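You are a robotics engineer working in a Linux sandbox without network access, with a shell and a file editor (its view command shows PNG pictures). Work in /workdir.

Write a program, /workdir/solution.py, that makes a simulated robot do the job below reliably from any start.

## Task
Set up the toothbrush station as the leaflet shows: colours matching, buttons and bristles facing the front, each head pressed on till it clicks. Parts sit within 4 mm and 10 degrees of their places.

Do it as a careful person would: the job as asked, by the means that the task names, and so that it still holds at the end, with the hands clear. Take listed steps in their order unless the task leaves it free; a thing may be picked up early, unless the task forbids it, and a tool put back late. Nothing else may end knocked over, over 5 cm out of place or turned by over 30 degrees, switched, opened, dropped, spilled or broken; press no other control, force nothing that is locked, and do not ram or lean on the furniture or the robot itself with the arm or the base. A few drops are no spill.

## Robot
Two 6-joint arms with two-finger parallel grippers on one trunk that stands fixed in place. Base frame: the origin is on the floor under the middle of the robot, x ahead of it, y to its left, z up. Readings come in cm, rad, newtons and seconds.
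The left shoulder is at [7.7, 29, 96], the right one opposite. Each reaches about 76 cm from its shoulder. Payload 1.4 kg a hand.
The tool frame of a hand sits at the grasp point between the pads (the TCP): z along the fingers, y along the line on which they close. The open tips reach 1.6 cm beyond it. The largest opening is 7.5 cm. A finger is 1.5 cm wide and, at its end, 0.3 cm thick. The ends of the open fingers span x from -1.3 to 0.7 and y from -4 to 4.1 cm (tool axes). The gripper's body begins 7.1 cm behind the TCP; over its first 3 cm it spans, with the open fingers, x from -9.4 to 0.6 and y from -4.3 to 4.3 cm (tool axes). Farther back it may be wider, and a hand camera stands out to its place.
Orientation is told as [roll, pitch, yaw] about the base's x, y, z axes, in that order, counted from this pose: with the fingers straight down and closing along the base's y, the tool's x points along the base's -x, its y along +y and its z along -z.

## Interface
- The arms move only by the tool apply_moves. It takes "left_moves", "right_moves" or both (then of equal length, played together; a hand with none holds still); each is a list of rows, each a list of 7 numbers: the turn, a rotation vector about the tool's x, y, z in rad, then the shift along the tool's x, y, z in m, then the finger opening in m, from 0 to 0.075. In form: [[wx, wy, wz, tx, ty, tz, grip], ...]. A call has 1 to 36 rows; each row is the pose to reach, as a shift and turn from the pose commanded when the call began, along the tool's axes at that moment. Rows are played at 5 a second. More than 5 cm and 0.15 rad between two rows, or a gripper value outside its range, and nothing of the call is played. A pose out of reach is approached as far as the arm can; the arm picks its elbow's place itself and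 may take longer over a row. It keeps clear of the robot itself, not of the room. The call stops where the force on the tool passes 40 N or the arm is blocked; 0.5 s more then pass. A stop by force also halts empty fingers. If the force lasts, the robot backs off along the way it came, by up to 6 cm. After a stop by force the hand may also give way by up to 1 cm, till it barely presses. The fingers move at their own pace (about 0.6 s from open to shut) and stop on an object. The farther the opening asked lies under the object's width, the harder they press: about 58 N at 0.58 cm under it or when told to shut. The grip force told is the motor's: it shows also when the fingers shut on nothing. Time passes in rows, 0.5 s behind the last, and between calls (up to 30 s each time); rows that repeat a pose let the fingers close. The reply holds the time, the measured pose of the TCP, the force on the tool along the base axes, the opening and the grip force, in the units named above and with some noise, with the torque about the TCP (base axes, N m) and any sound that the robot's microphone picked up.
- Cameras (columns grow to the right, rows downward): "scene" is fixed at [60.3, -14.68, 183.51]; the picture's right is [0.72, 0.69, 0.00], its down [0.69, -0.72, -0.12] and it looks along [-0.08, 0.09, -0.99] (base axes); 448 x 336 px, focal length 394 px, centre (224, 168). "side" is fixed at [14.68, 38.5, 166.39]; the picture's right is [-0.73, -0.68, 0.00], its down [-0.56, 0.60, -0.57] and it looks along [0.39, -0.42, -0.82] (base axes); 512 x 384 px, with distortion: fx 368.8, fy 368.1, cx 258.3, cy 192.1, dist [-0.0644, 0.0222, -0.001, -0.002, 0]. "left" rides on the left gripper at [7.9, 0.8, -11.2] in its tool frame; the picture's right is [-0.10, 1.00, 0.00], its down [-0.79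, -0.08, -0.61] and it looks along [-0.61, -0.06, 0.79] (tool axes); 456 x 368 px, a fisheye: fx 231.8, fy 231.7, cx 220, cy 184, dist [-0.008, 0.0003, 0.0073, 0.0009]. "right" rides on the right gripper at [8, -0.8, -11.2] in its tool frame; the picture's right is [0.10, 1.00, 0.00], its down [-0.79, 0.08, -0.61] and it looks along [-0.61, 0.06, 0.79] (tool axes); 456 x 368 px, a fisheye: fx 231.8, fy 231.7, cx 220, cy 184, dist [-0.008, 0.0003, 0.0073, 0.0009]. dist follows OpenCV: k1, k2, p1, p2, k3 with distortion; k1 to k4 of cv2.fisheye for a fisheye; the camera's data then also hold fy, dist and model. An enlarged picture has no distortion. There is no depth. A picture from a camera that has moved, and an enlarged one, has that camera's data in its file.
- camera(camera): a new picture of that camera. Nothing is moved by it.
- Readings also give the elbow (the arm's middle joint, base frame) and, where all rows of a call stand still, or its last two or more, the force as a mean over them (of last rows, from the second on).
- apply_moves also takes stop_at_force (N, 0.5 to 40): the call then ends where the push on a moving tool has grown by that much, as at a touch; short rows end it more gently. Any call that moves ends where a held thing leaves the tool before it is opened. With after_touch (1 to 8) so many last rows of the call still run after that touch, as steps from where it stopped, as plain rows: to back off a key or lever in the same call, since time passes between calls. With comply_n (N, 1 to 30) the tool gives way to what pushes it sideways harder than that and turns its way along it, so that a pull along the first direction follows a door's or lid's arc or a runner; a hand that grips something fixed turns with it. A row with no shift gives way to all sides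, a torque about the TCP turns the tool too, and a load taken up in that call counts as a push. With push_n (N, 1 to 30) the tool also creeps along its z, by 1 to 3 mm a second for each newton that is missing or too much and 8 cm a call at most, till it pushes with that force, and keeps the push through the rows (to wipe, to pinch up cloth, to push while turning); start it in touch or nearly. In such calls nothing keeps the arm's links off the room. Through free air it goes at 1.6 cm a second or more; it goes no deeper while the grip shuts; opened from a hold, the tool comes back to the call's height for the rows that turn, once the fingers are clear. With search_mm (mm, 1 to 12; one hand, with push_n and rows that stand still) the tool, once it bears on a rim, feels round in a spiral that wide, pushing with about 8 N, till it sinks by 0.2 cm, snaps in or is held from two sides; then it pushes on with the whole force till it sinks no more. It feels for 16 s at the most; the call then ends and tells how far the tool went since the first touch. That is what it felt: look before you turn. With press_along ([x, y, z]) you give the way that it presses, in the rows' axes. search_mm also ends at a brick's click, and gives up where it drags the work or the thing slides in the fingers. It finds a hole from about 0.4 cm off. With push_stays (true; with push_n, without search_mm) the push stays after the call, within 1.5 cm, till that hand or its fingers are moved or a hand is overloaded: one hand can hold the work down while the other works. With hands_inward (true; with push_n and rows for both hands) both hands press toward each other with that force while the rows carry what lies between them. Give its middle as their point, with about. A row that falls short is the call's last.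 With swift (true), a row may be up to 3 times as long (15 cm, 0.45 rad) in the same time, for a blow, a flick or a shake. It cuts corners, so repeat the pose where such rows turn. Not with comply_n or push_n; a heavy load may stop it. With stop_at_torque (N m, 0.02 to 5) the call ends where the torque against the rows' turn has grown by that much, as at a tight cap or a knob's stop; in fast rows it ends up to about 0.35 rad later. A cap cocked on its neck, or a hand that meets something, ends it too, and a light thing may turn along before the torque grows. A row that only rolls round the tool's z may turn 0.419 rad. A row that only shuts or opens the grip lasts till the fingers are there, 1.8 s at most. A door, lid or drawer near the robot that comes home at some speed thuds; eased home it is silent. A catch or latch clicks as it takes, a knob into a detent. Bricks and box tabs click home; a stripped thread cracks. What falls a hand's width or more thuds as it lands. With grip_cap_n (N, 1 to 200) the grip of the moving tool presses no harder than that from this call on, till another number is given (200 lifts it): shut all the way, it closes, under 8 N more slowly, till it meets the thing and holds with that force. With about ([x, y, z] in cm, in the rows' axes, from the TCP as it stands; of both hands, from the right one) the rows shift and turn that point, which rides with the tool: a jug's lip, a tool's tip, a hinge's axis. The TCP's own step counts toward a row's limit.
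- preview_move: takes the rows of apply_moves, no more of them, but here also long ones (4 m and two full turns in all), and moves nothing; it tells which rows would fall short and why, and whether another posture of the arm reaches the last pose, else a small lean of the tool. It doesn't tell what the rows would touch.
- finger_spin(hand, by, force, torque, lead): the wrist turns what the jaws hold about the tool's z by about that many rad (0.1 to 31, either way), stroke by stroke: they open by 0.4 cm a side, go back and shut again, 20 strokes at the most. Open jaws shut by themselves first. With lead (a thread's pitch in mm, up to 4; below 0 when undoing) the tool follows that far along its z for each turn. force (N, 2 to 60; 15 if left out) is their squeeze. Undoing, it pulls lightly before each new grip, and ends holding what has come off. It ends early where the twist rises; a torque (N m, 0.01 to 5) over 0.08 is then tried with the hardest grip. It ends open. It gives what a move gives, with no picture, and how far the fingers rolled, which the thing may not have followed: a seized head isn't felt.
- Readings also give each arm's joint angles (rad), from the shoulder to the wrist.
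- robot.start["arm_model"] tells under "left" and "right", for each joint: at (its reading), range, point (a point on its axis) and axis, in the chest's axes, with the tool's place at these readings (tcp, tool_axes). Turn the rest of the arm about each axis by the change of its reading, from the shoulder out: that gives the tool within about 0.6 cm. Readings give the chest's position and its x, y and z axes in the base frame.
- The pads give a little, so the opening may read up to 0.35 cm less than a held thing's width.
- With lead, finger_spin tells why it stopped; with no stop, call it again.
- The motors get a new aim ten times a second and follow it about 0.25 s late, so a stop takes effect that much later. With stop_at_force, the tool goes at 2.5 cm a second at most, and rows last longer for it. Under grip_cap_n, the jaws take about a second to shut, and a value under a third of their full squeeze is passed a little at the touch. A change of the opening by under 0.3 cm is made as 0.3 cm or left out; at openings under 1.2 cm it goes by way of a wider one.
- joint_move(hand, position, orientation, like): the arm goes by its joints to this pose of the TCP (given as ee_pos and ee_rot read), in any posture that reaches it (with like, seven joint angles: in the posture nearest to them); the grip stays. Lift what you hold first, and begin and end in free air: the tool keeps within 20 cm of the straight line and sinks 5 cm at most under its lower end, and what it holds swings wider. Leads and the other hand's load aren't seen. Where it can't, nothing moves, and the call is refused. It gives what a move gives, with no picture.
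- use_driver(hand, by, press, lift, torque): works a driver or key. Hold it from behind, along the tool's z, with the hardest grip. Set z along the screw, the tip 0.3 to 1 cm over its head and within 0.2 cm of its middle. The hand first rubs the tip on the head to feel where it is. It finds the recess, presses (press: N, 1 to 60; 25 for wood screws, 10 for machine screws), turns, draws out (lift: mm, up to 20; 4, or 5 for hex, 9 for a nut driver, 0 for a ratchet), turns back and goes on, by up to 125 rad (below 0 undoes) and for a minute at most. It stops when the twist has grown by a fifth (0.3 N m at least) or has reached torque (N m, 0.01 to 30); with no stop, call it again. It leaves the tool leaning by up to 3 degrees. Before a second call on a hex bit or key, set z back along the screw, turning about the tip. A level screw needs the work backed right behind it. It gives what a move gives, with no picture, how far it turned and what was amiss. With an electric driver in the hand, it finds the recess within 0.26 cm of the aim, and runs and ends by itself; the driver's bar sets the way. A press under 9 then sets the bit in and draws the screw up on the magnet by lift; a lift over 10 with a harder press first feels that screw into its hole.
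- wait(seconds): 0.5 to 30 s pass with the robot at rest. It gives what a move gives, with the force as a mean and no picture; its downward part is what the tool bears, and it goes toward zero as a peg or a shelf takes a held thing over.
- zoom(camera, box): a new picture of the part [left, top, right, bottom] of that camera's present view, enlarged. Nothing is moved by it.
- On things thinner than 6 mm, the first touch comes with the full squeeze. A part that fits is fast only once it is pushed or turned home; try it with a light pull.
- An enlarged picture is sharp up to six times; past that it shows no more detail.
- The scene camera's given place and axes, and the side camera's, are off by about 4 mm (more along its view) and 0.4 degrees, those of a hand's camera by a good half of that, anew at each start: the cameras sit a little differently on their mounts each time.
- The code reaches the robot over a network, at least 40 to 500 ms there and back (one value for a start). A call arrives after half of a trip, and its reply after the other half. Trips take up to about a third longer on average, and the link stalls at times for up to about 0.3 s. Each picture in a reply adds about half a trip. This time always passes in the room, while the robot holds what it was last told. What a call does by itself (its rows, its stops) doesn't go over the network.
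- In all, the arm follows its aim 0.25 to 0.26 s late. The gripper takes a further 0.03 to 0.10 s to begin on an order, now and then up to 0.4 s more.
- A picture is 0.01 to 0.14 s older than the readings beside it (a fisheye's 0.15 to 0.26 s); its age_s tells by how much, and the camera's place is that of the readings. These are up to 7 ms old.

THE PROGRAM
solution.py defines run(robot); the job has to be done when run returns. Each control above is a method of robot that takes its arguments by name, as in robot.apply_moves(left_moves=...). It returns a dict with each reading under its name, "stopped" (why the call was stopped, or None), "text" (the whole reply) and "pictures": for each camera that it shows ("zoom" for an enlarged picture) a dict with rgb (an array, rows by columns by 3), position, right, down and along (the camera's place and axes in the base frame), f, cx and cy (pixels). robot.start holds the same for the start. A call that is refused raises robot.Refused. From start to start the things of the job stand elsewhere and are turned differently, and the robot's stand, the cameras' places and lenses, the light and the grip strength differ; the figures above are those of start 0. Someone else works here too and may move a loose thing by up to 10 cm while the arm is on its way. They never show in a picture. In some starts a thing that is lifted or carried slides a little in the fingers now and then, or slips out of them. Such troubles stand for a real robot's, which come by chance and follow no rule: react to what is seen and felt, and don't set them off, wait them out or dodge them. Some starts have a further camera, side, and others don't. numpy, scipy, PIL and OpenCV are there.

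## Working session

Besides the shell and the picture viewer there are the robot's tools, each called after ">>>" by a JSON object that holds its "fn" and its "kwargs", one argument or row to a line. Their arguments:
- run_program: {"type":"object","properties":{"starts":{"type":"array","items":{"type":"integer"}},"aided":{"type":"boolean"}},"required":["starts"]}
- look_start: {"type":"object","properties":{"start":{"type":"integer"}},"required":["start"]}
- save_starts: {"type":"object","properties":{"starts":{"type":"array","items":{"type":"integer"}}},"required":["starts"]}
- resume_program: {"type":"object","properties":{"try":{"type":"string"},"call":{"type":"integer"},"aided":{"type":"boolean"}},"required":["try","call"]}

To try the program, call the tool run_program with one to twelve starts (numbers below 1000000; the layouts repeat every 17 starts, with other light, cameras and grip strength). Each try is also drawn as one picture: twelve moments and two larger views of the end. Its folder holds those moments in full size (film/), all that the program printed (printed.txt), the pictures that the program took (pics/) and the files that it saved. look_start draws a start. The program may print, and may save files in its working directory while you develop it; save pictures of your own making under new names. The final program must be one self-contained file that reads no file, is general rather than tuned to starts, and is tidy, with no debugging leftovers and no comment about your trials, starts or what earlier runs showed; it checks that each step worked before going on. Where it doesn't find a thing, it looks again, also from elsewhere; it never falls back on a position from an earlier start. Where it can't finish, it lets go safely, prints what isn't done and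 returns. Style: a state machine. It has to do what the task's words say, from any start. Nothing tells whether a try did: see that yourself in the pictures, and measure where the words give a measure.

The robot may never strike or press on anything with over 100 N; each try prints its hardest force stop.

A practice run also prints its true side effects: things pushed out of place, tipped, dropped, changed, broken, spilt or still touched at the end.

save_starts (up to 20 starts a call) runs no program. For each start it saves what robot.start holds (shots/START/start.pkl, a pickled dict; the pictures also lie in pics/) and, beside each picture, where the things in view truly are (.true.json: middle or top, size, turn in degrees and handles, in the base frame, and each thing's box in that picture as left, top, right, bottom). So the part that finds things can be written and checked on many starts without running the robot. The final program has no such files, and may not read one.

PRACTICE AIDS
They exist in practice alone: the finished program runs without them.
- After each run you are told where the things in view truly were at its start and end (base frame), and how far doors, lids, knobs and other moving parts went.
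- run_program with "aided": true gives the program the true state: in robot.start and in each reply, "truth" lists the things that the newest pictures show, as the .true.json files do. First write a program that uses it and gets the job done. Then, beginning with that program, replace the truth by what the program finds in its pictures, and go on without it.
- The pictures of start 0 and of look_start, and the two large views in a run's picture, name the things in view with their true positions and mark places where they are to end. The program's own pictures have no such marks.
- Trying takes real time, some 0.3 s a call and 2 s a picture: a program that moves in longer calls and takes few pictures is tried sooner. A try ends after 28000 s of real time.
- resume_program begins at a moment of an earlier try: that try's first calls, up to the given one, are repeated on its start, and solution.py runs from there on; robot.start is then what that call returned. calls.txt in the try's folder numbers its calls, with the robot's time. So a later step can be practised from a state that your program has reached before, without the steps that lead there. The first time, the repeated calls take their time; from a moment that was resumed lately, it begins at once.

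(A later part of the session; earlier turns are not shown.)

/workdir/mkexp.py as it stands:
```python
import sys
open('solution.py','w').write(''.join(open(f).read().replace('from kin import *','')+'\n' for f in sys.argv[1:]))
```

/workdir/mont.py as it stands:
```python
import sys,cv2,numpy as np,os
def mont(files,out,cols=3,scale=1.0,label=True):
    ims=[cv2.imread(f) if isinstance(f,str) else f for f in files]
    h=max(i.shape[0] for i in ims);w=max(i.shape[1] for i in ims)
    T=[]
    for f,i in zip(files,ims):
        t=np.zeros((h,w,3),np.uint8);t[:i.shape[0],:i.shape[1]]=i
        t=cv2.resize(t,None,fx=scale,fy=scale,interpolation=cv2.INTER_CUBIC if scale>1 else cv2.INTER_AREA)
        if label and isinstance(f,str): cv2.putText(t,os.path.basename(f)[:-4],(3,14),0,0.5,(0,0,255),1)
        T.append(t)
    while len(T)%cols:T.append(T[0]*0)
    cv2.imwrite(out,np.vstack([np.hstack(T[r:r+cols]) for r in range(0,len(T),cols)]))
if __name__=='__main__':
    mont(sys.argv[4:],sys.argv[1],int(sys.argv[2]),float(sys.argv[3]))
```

```bash
cd /workdir; ls -d runs/*; d=$(ls -d runs/* | tail -1); head -30 $d/printed.txt; ls $d
```

```text
runs/002_start12
runs/003_start9
runs/004_start9
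runs/005_start0
runs/005_start13
runs/005_start9
left [ 25.  45. 102.] [-0.48 -0.02  0.01] [-0.48 -0.13 -0.04  0.89  0.32 -0.13] [0.4, 0.3, 0.2] None []
right [ 25. -45. 102.] [-0.22  0.01 -0.15] [ 0.23  0.21  0.13  0.33  0.63 -0.45] [1.2, 0.0, 0.5] None []
left [46.2  8.  98.3] [ 0.01 -0.02  0.  ] [-0.06 -0.46  0.83 -0.66 -0.06  0.54] [-2.6, 1.0, -0.3] None []
left [40.2 -1.  92.3] [-0.18  0.11 -0.22] [-0.1   0.35 -0.27  0.68 -0.45 -0.84] [1.2, -0.9, 0.3] None []
left [39.2 16.9 95.8] [-0.14  0.1  -0.31] [0.03 0.22 0.2  0.26 0.56 0.59] [1.9, 0.6, 0.2] None []
left [31.1  1.  98.5] [-0.05 -0.09  0.01] [-0.12 -0.55  0.67 -0.8  -0.66 -0.75] [-1.3, 2.0, -1.0] None []
left [28.8 -1.6 96.2] [-0.24  0.18 -0.17] [-0.07  0.19 -0.15  0.74 -0.65 -0.71] [0.2, -2.2, -0.2] None []
left [28.7 15.6 93.3] [-0.    0.08 -0.09] [ 0.04  0.51 -0.41  0.51  0.43  0.47] [0.9, -1.2, -0.1] None []
left [28.9 11.9 95.2] [ 0.02 -0.06 -0.03] [-0.18 -0.3   0.46 -0.7  -0.54 -0.45] [-0.6, 1.1, -0.5] None []
left [30.2  4.5 98.2] [ 0.09 -0.02  0.1 ] [-0.07 -0.52  0.56 -0.85  0.38  0.65] [-0.1, 1.2, -1.0] None []
left [34.  -0.2 96.2] [-0.07 -0.12 -0.01] [-0.09 -0.35  0.56 -0.68 -0.53 -0.72] [-1.1, 2.2, -1.6] None []
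left [36.7 13.6 92.2] [-0.11  0.2  -0.22] [-0.14  0.24  0.03  0.38  0.52  0.58] [1.4, -0.6, 0.5] None []
left [42.5 15.4 92.2] [0.12 0.06 0.1 ] [-0.05 -0.16  0.04 -0.35  0.24  0.42] [-1.6, -0.4, -1.6] None []
left [29.6 -0.6 95.5] [-0.14 -0.21  0.  ] [-0.01 -0.19  0.22 -0.57 -0.74 -0.57] [-0.3, 2.1, -0.8] None []
left [45.4 10.2 98.1] [-0.29  0.13 -0.25] [ 0.06 -0.33  0.98 -0.28  0.43  0.64] [-3.1, 0.9, 0.3] None []
left [32.2 16.6 95.6] [-0.11  0.14 -0.25] [-0.2   0.38  0.02  0.41  0.02  0.29] [1.4, -1.0, 0.8] None []
left [ 31.1   5.1 101.7] [-0.06 -0.16  0.01] [ 0.06 -0.24  0.33 -0.58 -0.65 -0.48] [-0.4, 1.6, -1.2] None []
left [42.   6.5 98.3] [0.26 0.03 0.11] [-0.34 -0.09  0.06 -0.49  0.02  0.32] [-1.8, 1.2, -1.4] None []
left [ 32.8   0.5 103.3] [-0.08 -0.26 -0.08] [ 0.11 -0.02  0.18 -0.48 -0.63 -0.6 ] [1.6, -1.9, 1.3] None []
left [38.6 -0.8 97.2] [-0.06  0.26  0.14] [-0.01 -0.29  0.06  0.42  0.42 -0.52] [-0.4, 1.5, 0.7] None []
left [35.   9.6 98.9] [-0.16  0.12 -0.14] [ 0.15  0.18 -0.04  0.46  0.5   0.83] [1.7, -0.7, 0.0] None []
left [32.6 -7.7 95.3] [-0.2   0.21  0.12] [-0.14 -0.64  0.65 -0.1  -0.71 -0.83] [-0.5, 2.6, -0.4] None []
left [31.5 -2.2 99. ] [ 0.08 -0.03 -0.1 ] [ 0.09 -0.05  0.34 -0.49  0.43 -0.32] [0.2, 0.9, -1.6] None []
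left [34.4 -4.1 94.5] [-0.28  0.06 -0.21] [-0.02  0.36 -0.47  1.06 -0.74 -0.21] [0.4, -1.7, -0.4] None []
left [ 25.  45. 102.] [ 0.23  0.12 -0.01] [ 0.44  0.27 -0.15 -0.48  0.72  1.02] [0.2, 0.2, 0.6] None []
right [28.8  1.5 99.2] [-0.37 -0.15 -0.13] [ 0.17 -0.17  0.37  0.32 -0.38 -0.08] [-1.3, -1.8, -1.4] None []
right [40.1 -2.2 96.1] [0.16 0.07 0.1 ] [ 0.07 -0.23  0.14 -0.58  0.28  0.44] [-1.6, -2.3, -0.7] None []
right [39.8 -5.8 93.4] [-0.13 -0.33 -0.26] [-0.04  0.22 -0.11  0.77  0.26 -0.67] [1.8, 1.1, -0.7] None []
right [38.8 -1.  94. ] [-0.13  0.22  0.05] [ 0.18 -0.59  1.04 -1.23 -0.44 -0.4 ] [-2.5, -1.5, 0.0] None []
right [ 31.9 -13.   97.4] [-0.06 -0.04 -0.23] [ 0.26  0.43 -0.05  0.26  0.7   0.69] [1.6, 0.6, 0.4] None []
cal.pkl
calls.txt
film
film.png
pics
printed.txt
solution.py
```

```bash
cd /workdir; grep -n -B1 -A1 reach runs/005_start13/printed.txt | head -8; python3 - <<'E'
import pickle
s,log=pickle.load(open('runs/005_start13/cal.pkl','rb'))
for l in log:
    for k,v in l['r'].items():
        if 'reach' in k: print(k,v)
E
Z=(runs/005_start9/pics/*zoom*.png); python3 mont.py tmp/a.png 4 0.8 ${Z[@]:0:4} ${Z[@]:8:2} ${Z[@]:24:6}
```

```text
8-left [23.8  8.4 96.2] [ 0.14  0.07 -0.24] [-1.11  0.93 -0.58  0.32 -1.42 -0.76] [1.0, -1.3, 0.2] None []
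9:left [23.7 25.6 93.3] [ 0.02 -3.69  0.87] [18.22 12.68 -8.58  3.46 15.89 30.96] [0.3, 0.3, 1.0] None ['left hand out of reach, approached as far as the arm can']
10-left [37.3  9.1 94.2] [ 3.78 -0.23 -1.36] [ -6.55  15.86 -19.11  11.96 -10.34   6.16] [-2.0, 1.3, 0.0] None []
--
30-right [26.5  7.8 99. ] [-14.91   1.05   4.77] [ 15.6  -10.89   4.48   3.02 -11.7    0.5 ] [0.1, -3.4, -2.0] None []
31:right [21.8  7.5 99.8] [-11.7    0.12   4.28] [  9.44   4.3  -19.98  23.87 -19.2  -13.09] [3.1, 0.8, 2.7] None ['right hand out of reach, approached as far as the arm can']
32-right [29.4  5.9 94.5] [-13.29   3.26   2.89] [ 13.96   1.49 -13.02  19.24 -15.5   -7.97] [-0.1, 0.7, 0.8] None []
33:right [23.8 11.5 99.2] [-12.62   0.64   2.41] [ 11.99   3.34 -12.82  11.64 -12.59 -25.86] [-0.4, -3.7, -1.7] None ['right hand out of reach, approached as far as the arm can']
left hand out of reach, approached as far as the arm can row 7 (row 7: the arm would meet the robot's body; short by 1.1 cm and 0.07 rad)
right hand out of reach, approached as far as the arm can row 2 (row 2: the arm would meet the robot's body; short by 0.7 cm and 0.07 rad)
right hand out of reach, approached as far as the arm can row 6 (row 6: joint 4 at its end (1 is at the shoulder); short by 0.7 cm and 0.07 rad)
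right hand out of reach, approached as far as the arm can row 4 (row 4: joint 4 at its end (1 is at the shoulder); short by 0.6 cm and 0.105 rad)
right hand out of reach, approached as far as the arm can row 14 (row 14: joint 4 at its end (1 is at the shoulder); short by 1.6 cm and 0.122 rad)
```

View /workdir/tmp/a.png

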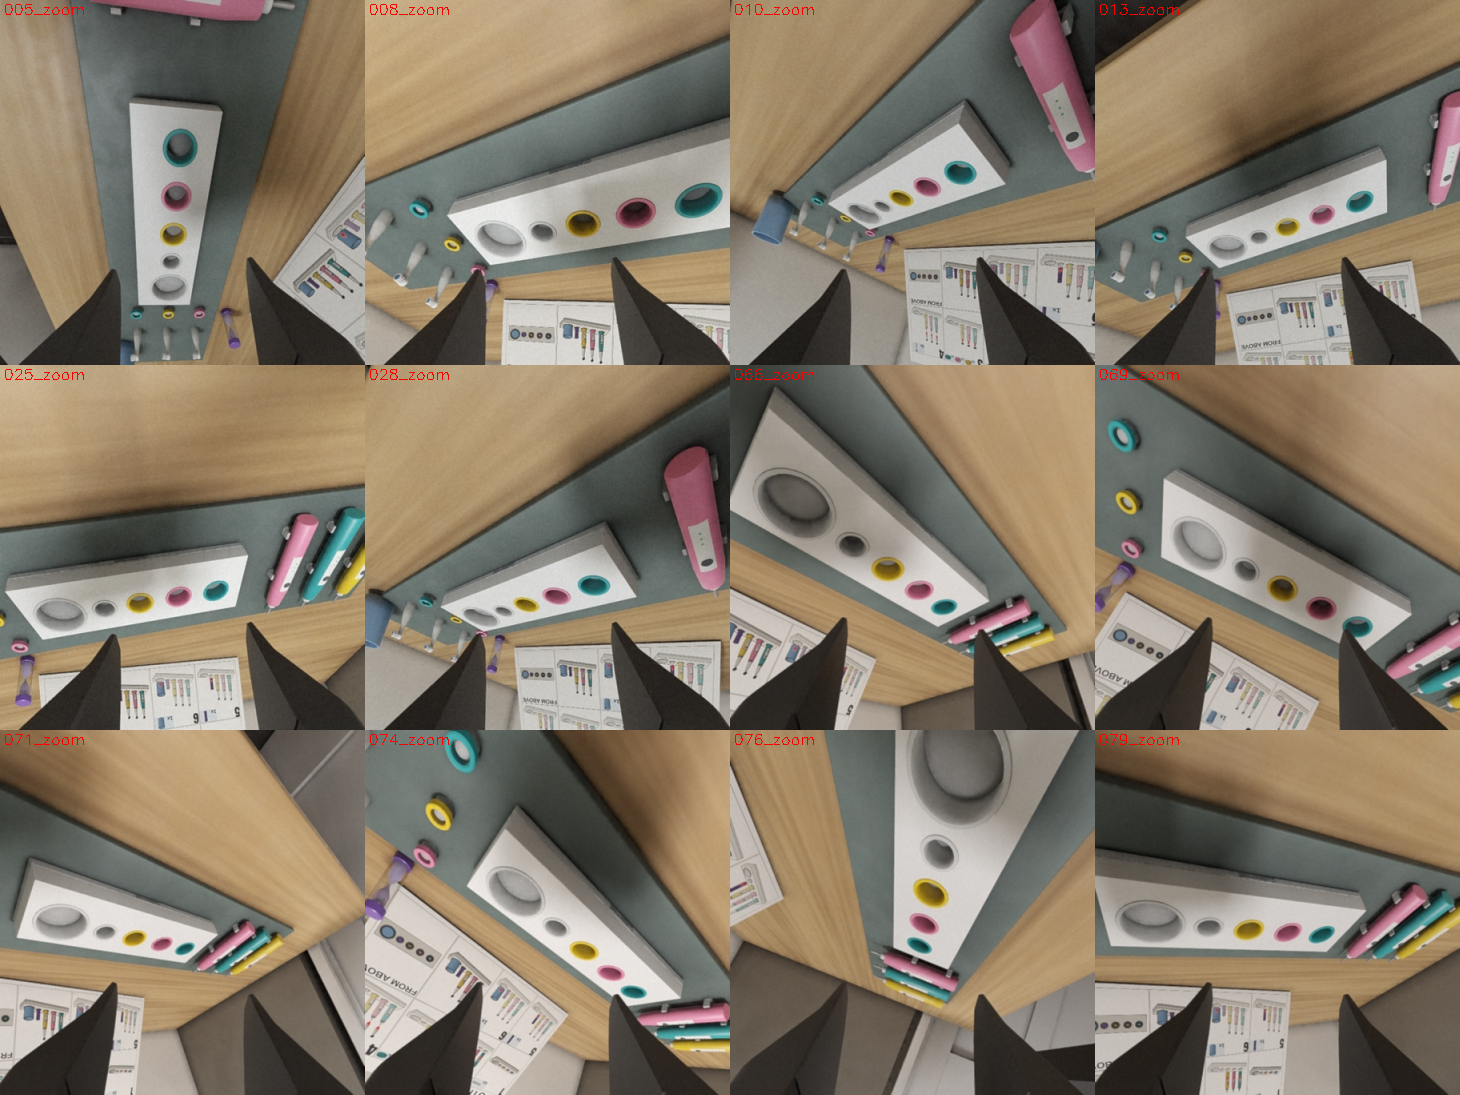

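```bash
cd /workdir; cat > e_zoom.py <<'E'
def run(robot):
    H=('left','right')
    for h,s in (('left',1),('right',-1)):
        robot.joint_move(hand=h,position=[22,50*s,100],orientation=[0,-0.2,0.6*s])
    out=[]
    c=robot.start['pictures']['scene']
    T=robot.camera(camera='scene')['truth']
    def shot(name,p,half=0):
        d=np.array(p)-c['position']; z=d@c['along']; u=c['cx']+c['f']*(d@c['right'])/z; v=c['cy']+c['f']*(d@c['down'])/z
        w=max(37.5,half*c['f']/z)
        b=[max(0,u-w),max(0,v-w*.75),min(448,u+w),min(336,v+w*.75)]
        try: out.append((name,p,robot.zoom(camera='scene',box=[int(x) for x in b])['pictures']['zoom']))
        except robot.Refused as e: print(e)
    for t in T:
        if 'station' in t['name']:
            shot('station',t['centre'],16)
            for dy in (-8,7): shot('stationpart',np.array(t['centre'])+[0,dy,0])
        elif t['name'] in('toothbrush handle',): shot(t['name'],t['centre'],11)
        elif t['name'] in('brush head','sand timer','rinsing beaker'): shot(t['name'],t['centre'])
    pickle.dump((T,out),open('z.pkl','wb'))
E
python3 mkexp.py kin.py e_zoom.py
```

```text
(no output)
```

>>> {"fn": "run_program", "kwargs": {
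  "starts": [2,4,6],
  "aided": true
}}

```text
start 2: the program ran to its end; ended at 6 s after 11 calls; force stops 0; side effects: none; picture: runs/006_start2/film.png
truly, at the start (base frame, cm): toothbrush handle middle [48.0, 36.4, 77.0], turned -90.0 degrees; name ring middle [42.0, -9.5, 76.5], turned -90.0 degrees; toothbrush handle middle [48.0, 30.2, 77.0], turned -90.0 degrees; name ring middle [54.0, -9.5, 76.5], turned -90.0 degrees; toothbrush handle middle [48.0, 42.6, 77.0], turned -90.0 degrees; name ring middle [48.0, -9.5, 76.5], turned -90.0 degrees; sand timer middle [62.6, -9.9, 75.1], turned 91.0 degrees; rinsing beaker middle [46.9, -24.1, 79.6], turned 69.0 degrees; brush head middle [53.8, -16.0, 78.9], turned -80.0 degrees; brush head middle [47.8, -16.0, 78.9], turned -98.0 degrees; brush head middle [41.8, -16.0, 78.9], turned -86.0 degrees; bathroom door middle [0.0, 76.9, 99.9], turned to 0.0 degrees (shut 0.0, open 100.0)
truly, at the end (base frame, cm): toothbrush handle middle [48.0, 36.4, 77.0], turned -90.0 degrees; name ring middle [42.0, -9.5, 76.5], turned -90.0 degrees; toothbrush handle middle [48.0, 30.2, 77.0], turned -90.0 degrees; name ring middle [54.0, -9.5, 76.5], turned -90.0 degrees; toothbrush handle middle [48.0, 42.6, 77.0], turned -90.0 degrees; name ring middle [48.0, -9.5, 76.5], turned -90.0 degrees; sand timer middle [62.6, -9.9, 75.1], turned 91.0 degrees; rinsing beaker middle [46.9, -24.1, 79.6], turned 69.0 degrees; brush head middle [53.8, -16.0, 78.9], turned -80.0 degrees; brush head middle [47.8, -16.0, 78.9], turned -98.0 degrees; brush head middle [41.8, -16.0, 78.9], turned -86.0 degrees; bathroom door middle [0.0, 76.9, 99.9], turned to 0.0 degrees (shut 0.0, open 100.0)
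truly, parts that move: bathroom door turns from 0 (shut) to 100 (open) degrees: 0 at the start, 0 to 0 on the way, 0 at the end

start 4: the program ran to its end; ended at 5 s after 11 calls; force stops 0; side effects: none; picture: runs/006_start4/film.png
truly, at the start (base frame, cm): toothbrush handle middle [53.0, 26.4, 77.0], turned -90.0 degrees; name ring middle [47.0, -19.5, 76.5], turned -90.0 degrees; toothbrush handle middle [53.0, 20.2, 77.0], turned -90.0 degrees; name ring middle [59.0, -19.5, 76.5], turned -90.0 degrees; toothbrush handle middle [53.0, 32.6, 77.0], turned -90.0 degrees; name ring middle [53.0, -19.5, 76.5], turned -90.0 degrees; sand timer middle [68.0, -27.9, 75.1], turned 89.0 degrees; rinsing beaker middle [38.8, -26.3, 78.4], turned 46.0 degrees; brush head middle [58.8, -26.0, 78.9], turned -80.0 degrees; brush head middle [52.8, -26.0, 78.9], turned -98.0 degrees; brush head middle [46.8, -26.0, 78.9], turned -86.0 degrees; toothbrush station middle [52.0, -1.0, 76.7], turned -90.0 degrees; toothbrush board middle [53.0, -1.0, 75.4], turned -90.0 degrees
truly, at the end (base frame, cm): toothbrush handle middle [53.0, 26.4, 77.0], turned -90.0 degrees; name ring middle [47.0, -19.5, 76.5], turned -90.0 degrees; toothbrush handle middle [53.0, 20.2, 77.0], turned -90.0 degrees; name ring middle [59.0, -19.5, 76.5], turned -90.0 degrees; toothbrush handle middle [53.0, 32.6, 77.0], turned -90.0 degrees; name ring middle [53.0, -19.5, 76.5], turned -90.0 degrees; sand timer middle [68.0, -27.9, 75.1], turned 89.0 degrees; rinsing beaker middle [38.8, -26.3, 78.4], turned 46.0 degrees; brush head middle [58.8, -26.0, 78.9], turned -80.0 degrees; brush head middle [52.8, -26.0, 78.9], turned -98.0 degrees; brush head middle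 [46.8, -26.0, 78.9], turned -86.0 degrees; bathroom door middle [5.0, 66.9, 99.9], turned to 0.0 degrees (shut 0.0, open 100.0)
truly, parts that move: bathroom door turns from 0 (shut) to 100 (open) degrees: 0 at the start, 0 to 0 on the way, 0 at the end

start 6: the program ran to its end; ended at 7 s after 11 calls; force stops 0; side effects: none; picture: runs/006_start6/film.png
truly, at the start (base frame, cm): toothbrush handle middle [43.0, 36.4, 77.0], turned -90.0 degrees; name ring middle [37.0, -9.5, 76.5], turned -90.0 degrees; toothbrush handle middle [43.0, 30.2, 77.0], turned -90.0 degrees; name ring middle [49.0, -9.5, 76.5], turned -90.0 degrees; toothbrush handle middle [43.0, 42.6, 77.0], turned -90.0 degrees; name ring middle [43.0, -9.5, 76.5], turned -90.0 degrees; sand timer middle [41.5, -24.4, 79.5], turned -146.0 degrees; rinsing beaker middle [59.9, -13.0, 78.4], turned -173.0 degrees; brush head middle [48.8, -16.0, 78.9], turned -80.0 degrees; brush head middle [42.8, -16.0, 78.9], turned -98.0 degrees; brush head middle [36.8, -16.0, 78.9], turned -86.0 degrees; toothbrush station middle [42.0, 9.0, 76.7], turned -90.0 degrees; toothbrush board middle [43.0, 9.0, 75.4], turned -90.0 degrees
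truly, at the end (base frame, cm): toothbrush handle middle [43.0, 36.4, 77.0], turned -90.0 degrees; name ring middle [37.0, -9.5, 76.5], turned -90.0 degrees; toothbrush handle middle [43.0, 30.2, 77.0], turned -90.0 degrees; name ring middle [49.0, -9.5, 76.5], turned -90.0 degrees; toothbrush handle middle [43.0, 42.6, 77.0], turned -90.0 degrees; name ring middle [43.0, -9.5, 76.5], turned -90.0 degrees; sand timer middle [41.5, -24.4, 79.5], turned -146.0 degrees; rinsing beaker middle [59.9, -13.0, 78.4], turned -173.0 degrees; brush head middle [48.8, -16.0, 78.9], turned -80.0 degrees; brush head middle [42.8, -16.0, 78.9], turned -98.0 degrees; brush head middle [36.8, -16.0, 78.9], turned -86.0 degrees; bathroom door middle [-5.0, 76.9, 99.9], turned to 0.0 degrees (shut 0.0, open 100.0)
truly, parts that move: bathroom door turns from 0 (shut) to 100 (open) degrees: 0 at the start, 0 to 0 on the way, 0 at the end
```

```bash
cd /workdir; python3 - <<'E'
import pickle,cv2,numpy as np
from mont import mont
ims=[]
for s in (2,4,6):
    T,out=pickle.load(open(f'runs/006_start{s}/z.pkl','rb'))
    print(s,[o[0] for o in out])
    sel={2:[0,3,4,5],4:[0,3,4,5,8,9],6:[3,4]}[s]
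    ims+= [out[i][2]['rgb'][:,:,::-1] for i in sel]
mont(ims,'tmp/a.png',3,1.1)
E
```

```text
2 ['toothbrush handle', 'toothbrush handle', 'toothbrush handle', 'sand timer', 'rinsing beaker', 'brush head', 'brush head', 'brush head']
4 ['toothbrush handle', 'toothbrush handle', 'toothbrush handle', 'sand timer', 'rinsing beaker', 'brush head', 'brush head', 'brush head']Traceback (most recent call last):
  File "<stdin>", line 8, in <module>
IndexError: list index out of range
```

View /workdir/tmp/a.png

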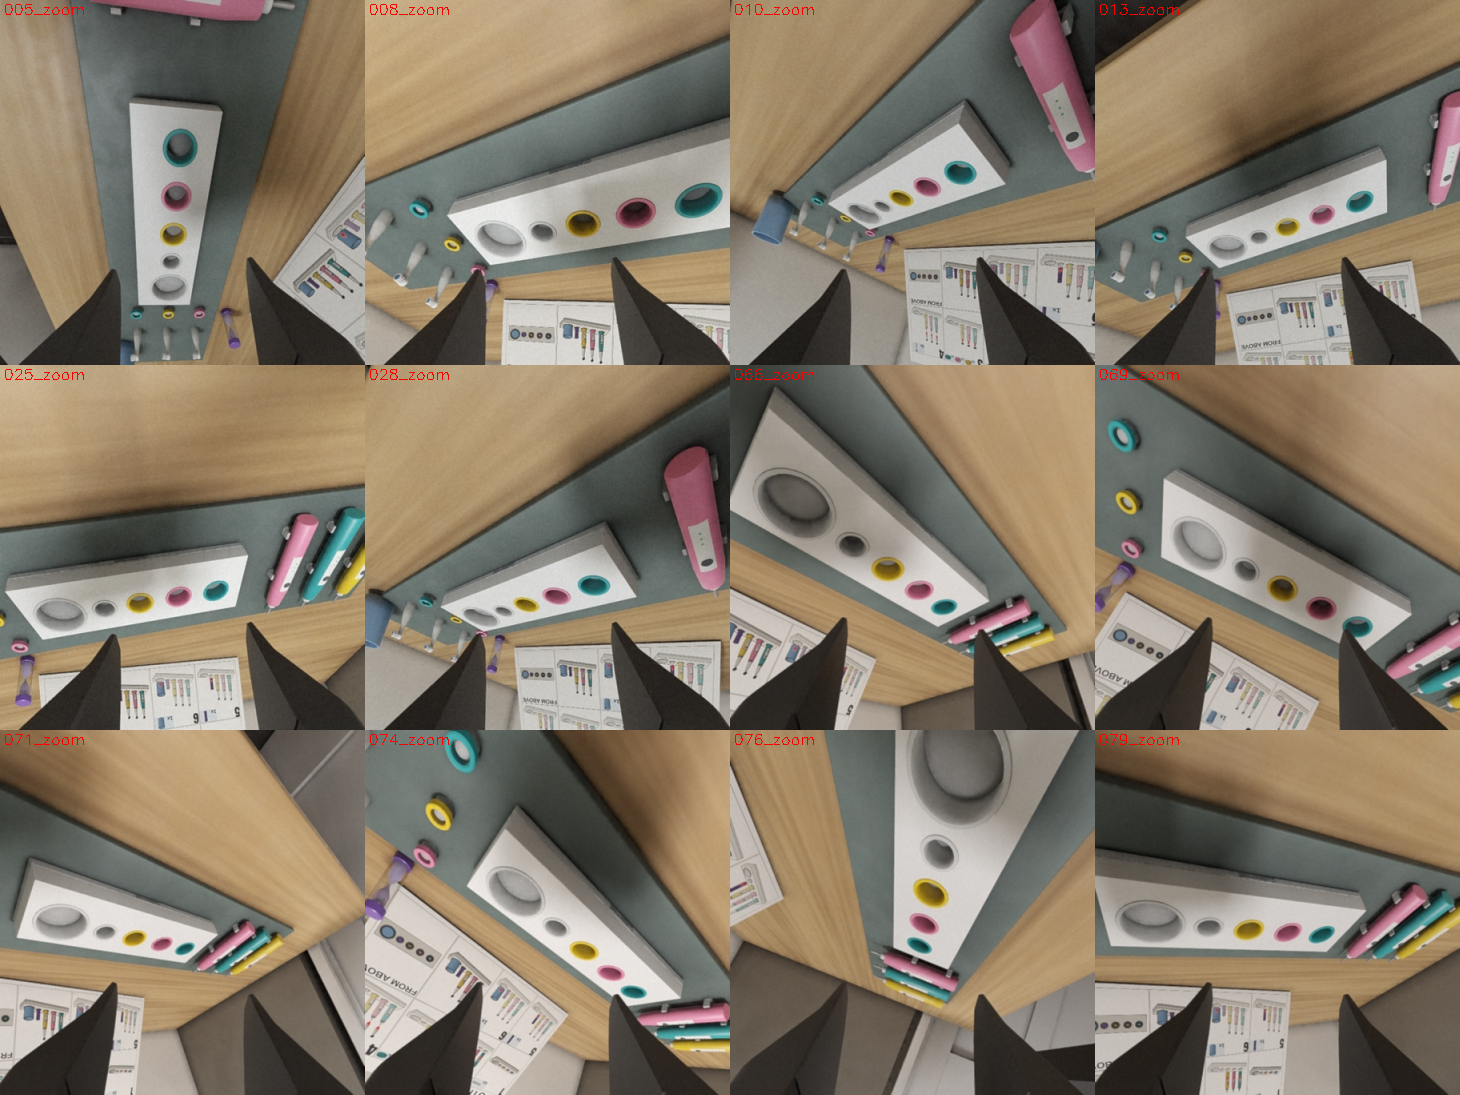

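```bash
cd /workdir; python3 - <<'E'
import pickle,cv2,numpy as np
from mont import mont
ims=[]
for s in (2,4,6):
    T,out=pickle.load(open(f'runs/006_start{s}/z.pkl','rb'))
    sel={2:[0,3,5],4:[0,3,4,5,7],6:[4]}[s]
    ims+= [out[i][2]['rgb'][:,:,::-1] for i in sel]
mont(ims,'tmp/a.png',3,1.1)
E
```

```text
(no output)
```

View /workdir/tmp/a.png

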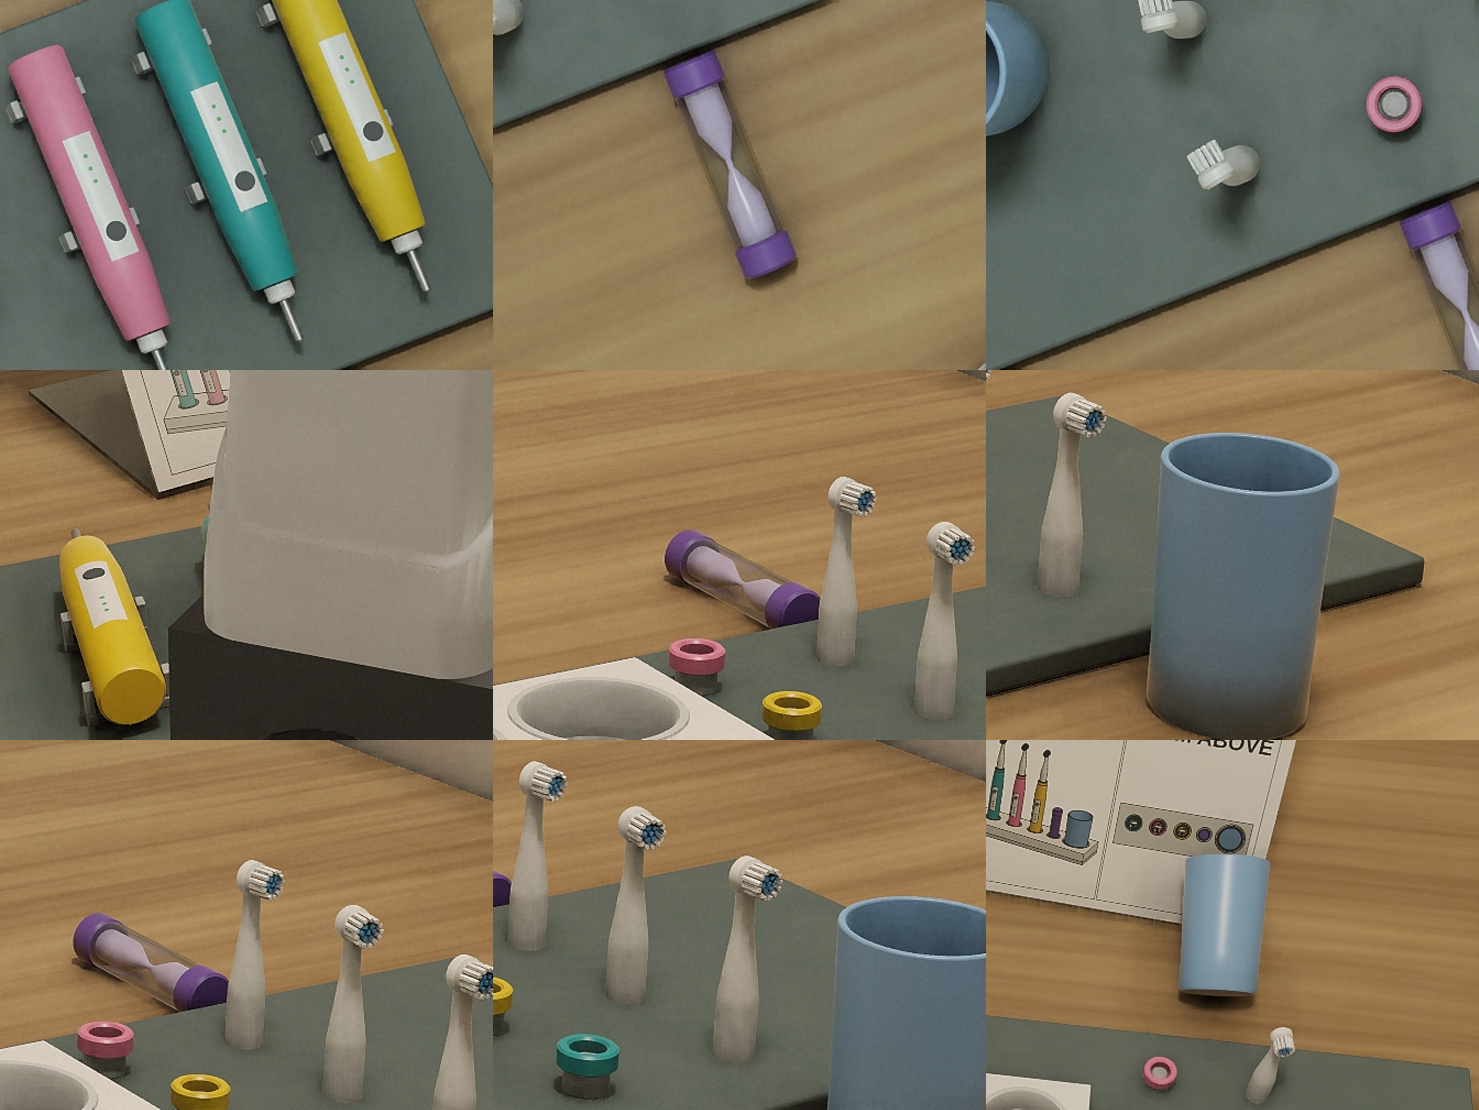

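```bash
cd /workdir; cat > rect.py <<'E'
import numpy as np, cv2, json, pickle
def load(f):
    c=json.load(open(f+'.json')); c={k:(np.array(v) if isinstance(v,list) else v) for k,v in c.items()}; c['rgb']=cv2.imread(f+'.png')[:,:,::-1]; return c
def proj(c,P):
    d=P-c['position']; z=d@c['along']
    return np.stack([c['cx']+c['f']*(d@c['right'])/z-.5,c['cy']+c['f']*(d@c['down'])/z-.5],-1)
def rect(c,o,ex,ey,ur,vr,s,step=1):
    u=np.arange(ur[0],ur[1],1/s); v=np.arange(vr[1],vr[0],-1/s); U,V=np.meshgrid(u,v)
    P=np.array(o)+U[...,None]*np.array(ex)+V[...,None]*np.array(ey); m=proj(c,P).astype(np.float32)
    im=cv2.remap(np.ascontiguousarray(c['rgb'][:,:,::-1]),m[...,0],m[...,1],cv2.INTER_CUBIC)
    ov=im.copy()
    for a in np.arange(np.ceil(ur[0]),ur[1],step):
        x=int(round((a-ur[0])*s)); cv2.line(ov,(x,0),(x,im.shape[0]),(0,0,255),1); cv2.putText(im,'%g'%a,(x+2,12),0,0.4,(255,255,255),1)
    for a in np.arange(np.ceil(vr[0]),vr[1],step):
        y=int(round((vr[1]-a)*s)); cv2.line(ov,(0,y),(im.shape[1],y),(0,0,255),1); cv2.putText(im,'%g'%a,(2,y-2),0,0.4,(255,255,255),1)
    return cv2.addWeighted(im,0.65,ov,0.35,0)
E
python3 - <<'E'
from rect import *
c=load('runs/003_start9/pics/008_zoom')
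a=rect(c,[47,-1,78.3],[0,-1,0],[1,0,0],(-9,16),(-6,6),56)
T,out=pickle.load(open('runs/006_start2/z.pkl','rb'))
b=rect(out[0][2],[48-8.15,36.4,77.0],[1,0,0],[0,1,0],(-1.5,18.5),(-2.5,2.5),70)
t=rect(out[3][2],[62.6,-9.9,75.1],[1,0,0],[0,1,0],(-10,10),(-2,2),70)
cv2.imwrite('tmp/a.png',np.vstack([a[:,:1400],b[:,:1400],t[:,:1400]]))
T,out=pickle.load(open('runs/006_start4/z.pkl','rb'))
L=[]
for k,p,w,ur in ((7,[47,-26,75.2],0,(-2,2)),(7,[47,-19.5,75.2],0,(-2,2)),(4,[38.8,-26.3,74],0,(-4,4))):
    c=out[k][2]; d=np.array(p)-c['position']; d[2]=0; d/=np.linalg.norm(d)
    L.append(rect(c,p,[d[1],-d[0],0],[0,0,1],ur,(-1.5,10),85))
cv2.imwrite('tmp/b.png',np.hstack(L))
E
```

```text
(no output)
```

View /workdir/tmp/a.png

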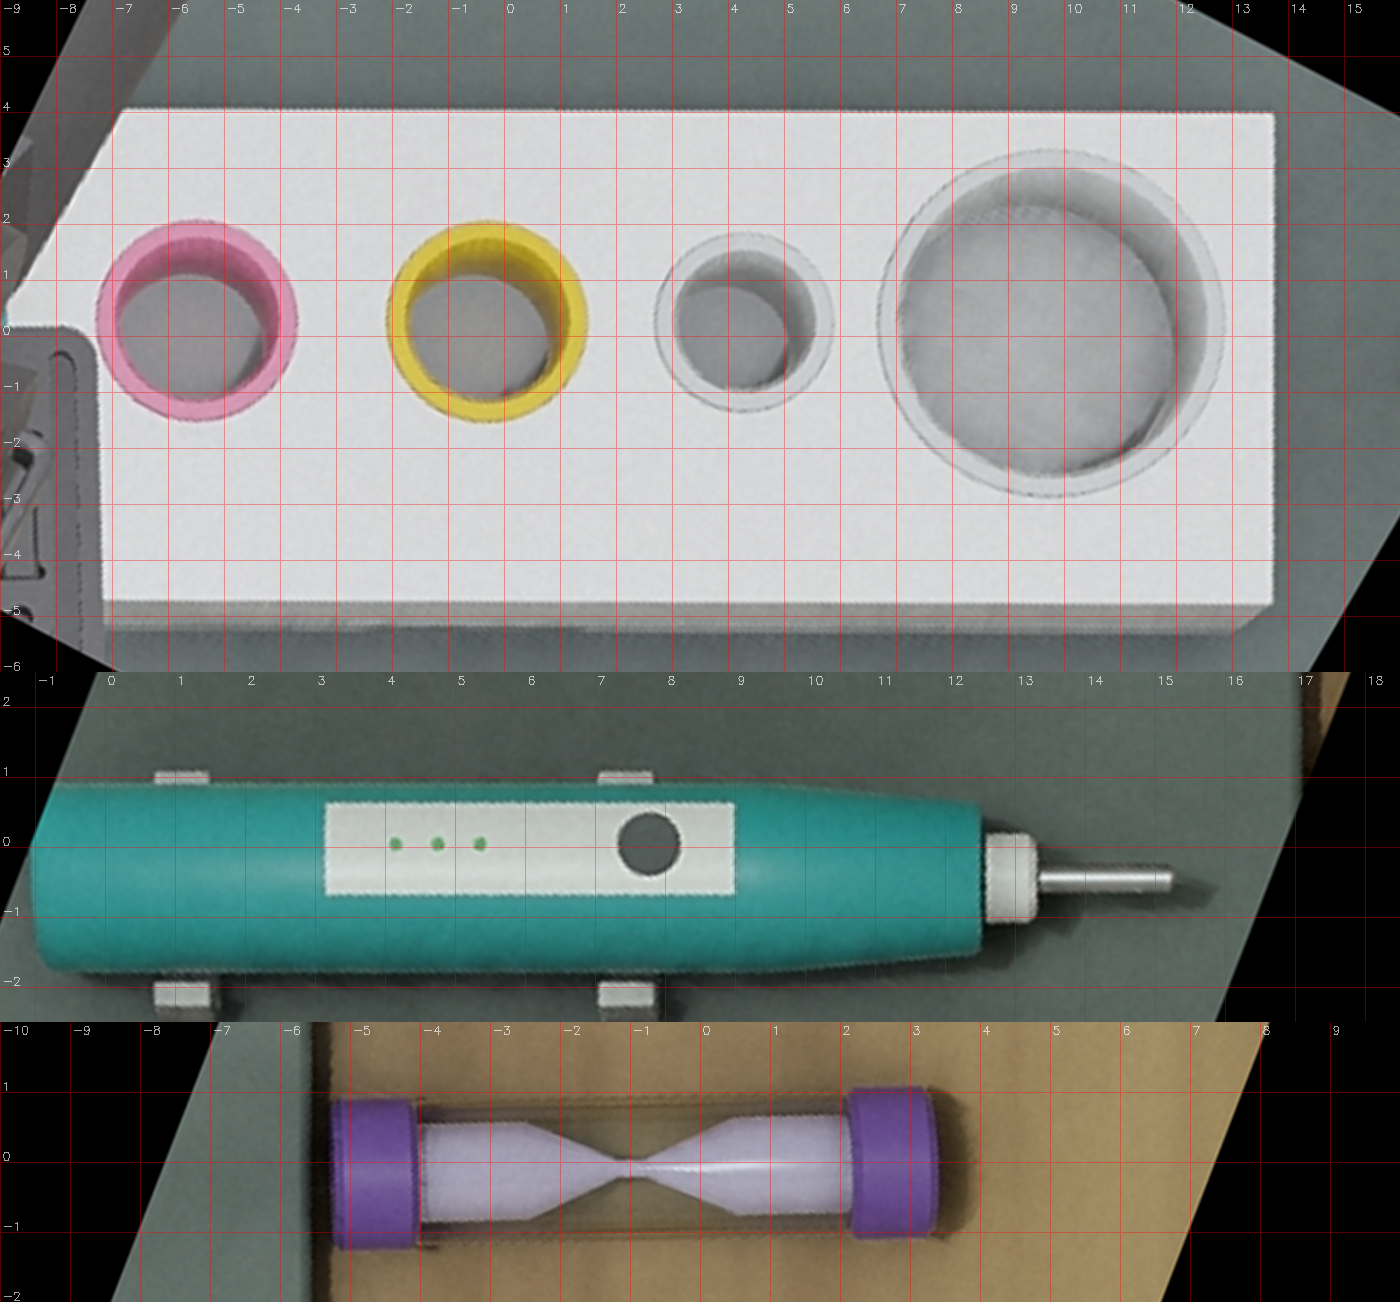

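View /workdir/tmp/b.png

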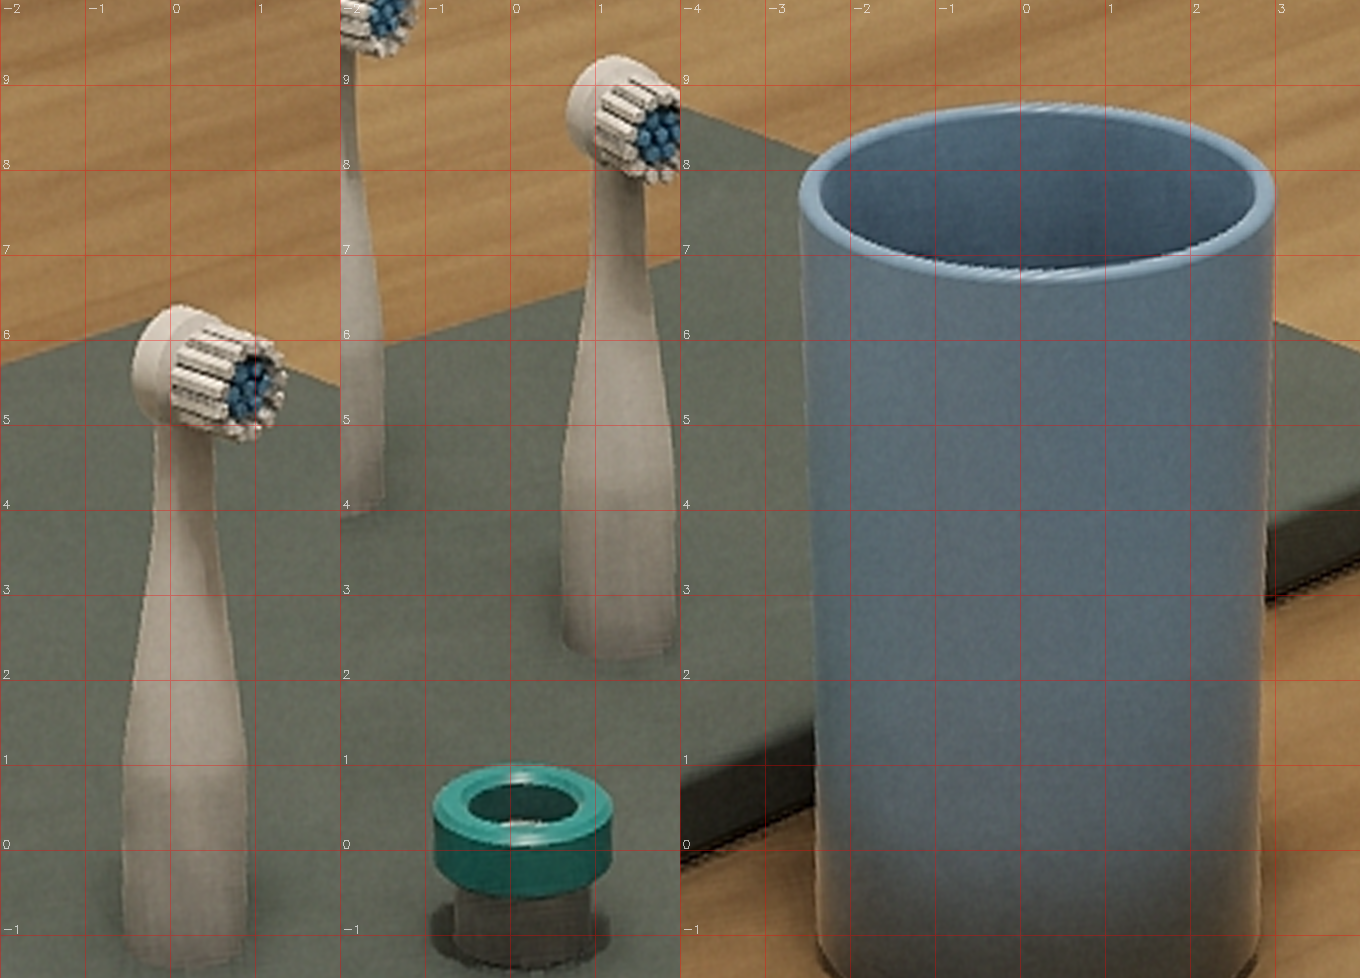

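```bash
cd /workdir
python3 - <<'E'
import cv2,numpy as np,pickle
from mont import mont
ims=[]
for i in range(17):
    s=pickle.load(open(f'shots/{i}/start.pkl','rb'))
    for h in ('left',):
        ims.append(s['pictures'][h]['rgb'][60:300,:,::-1])
mont(ims[:15],'tmp/a.png',3,1.0)
E
```

```text
(no output)
```

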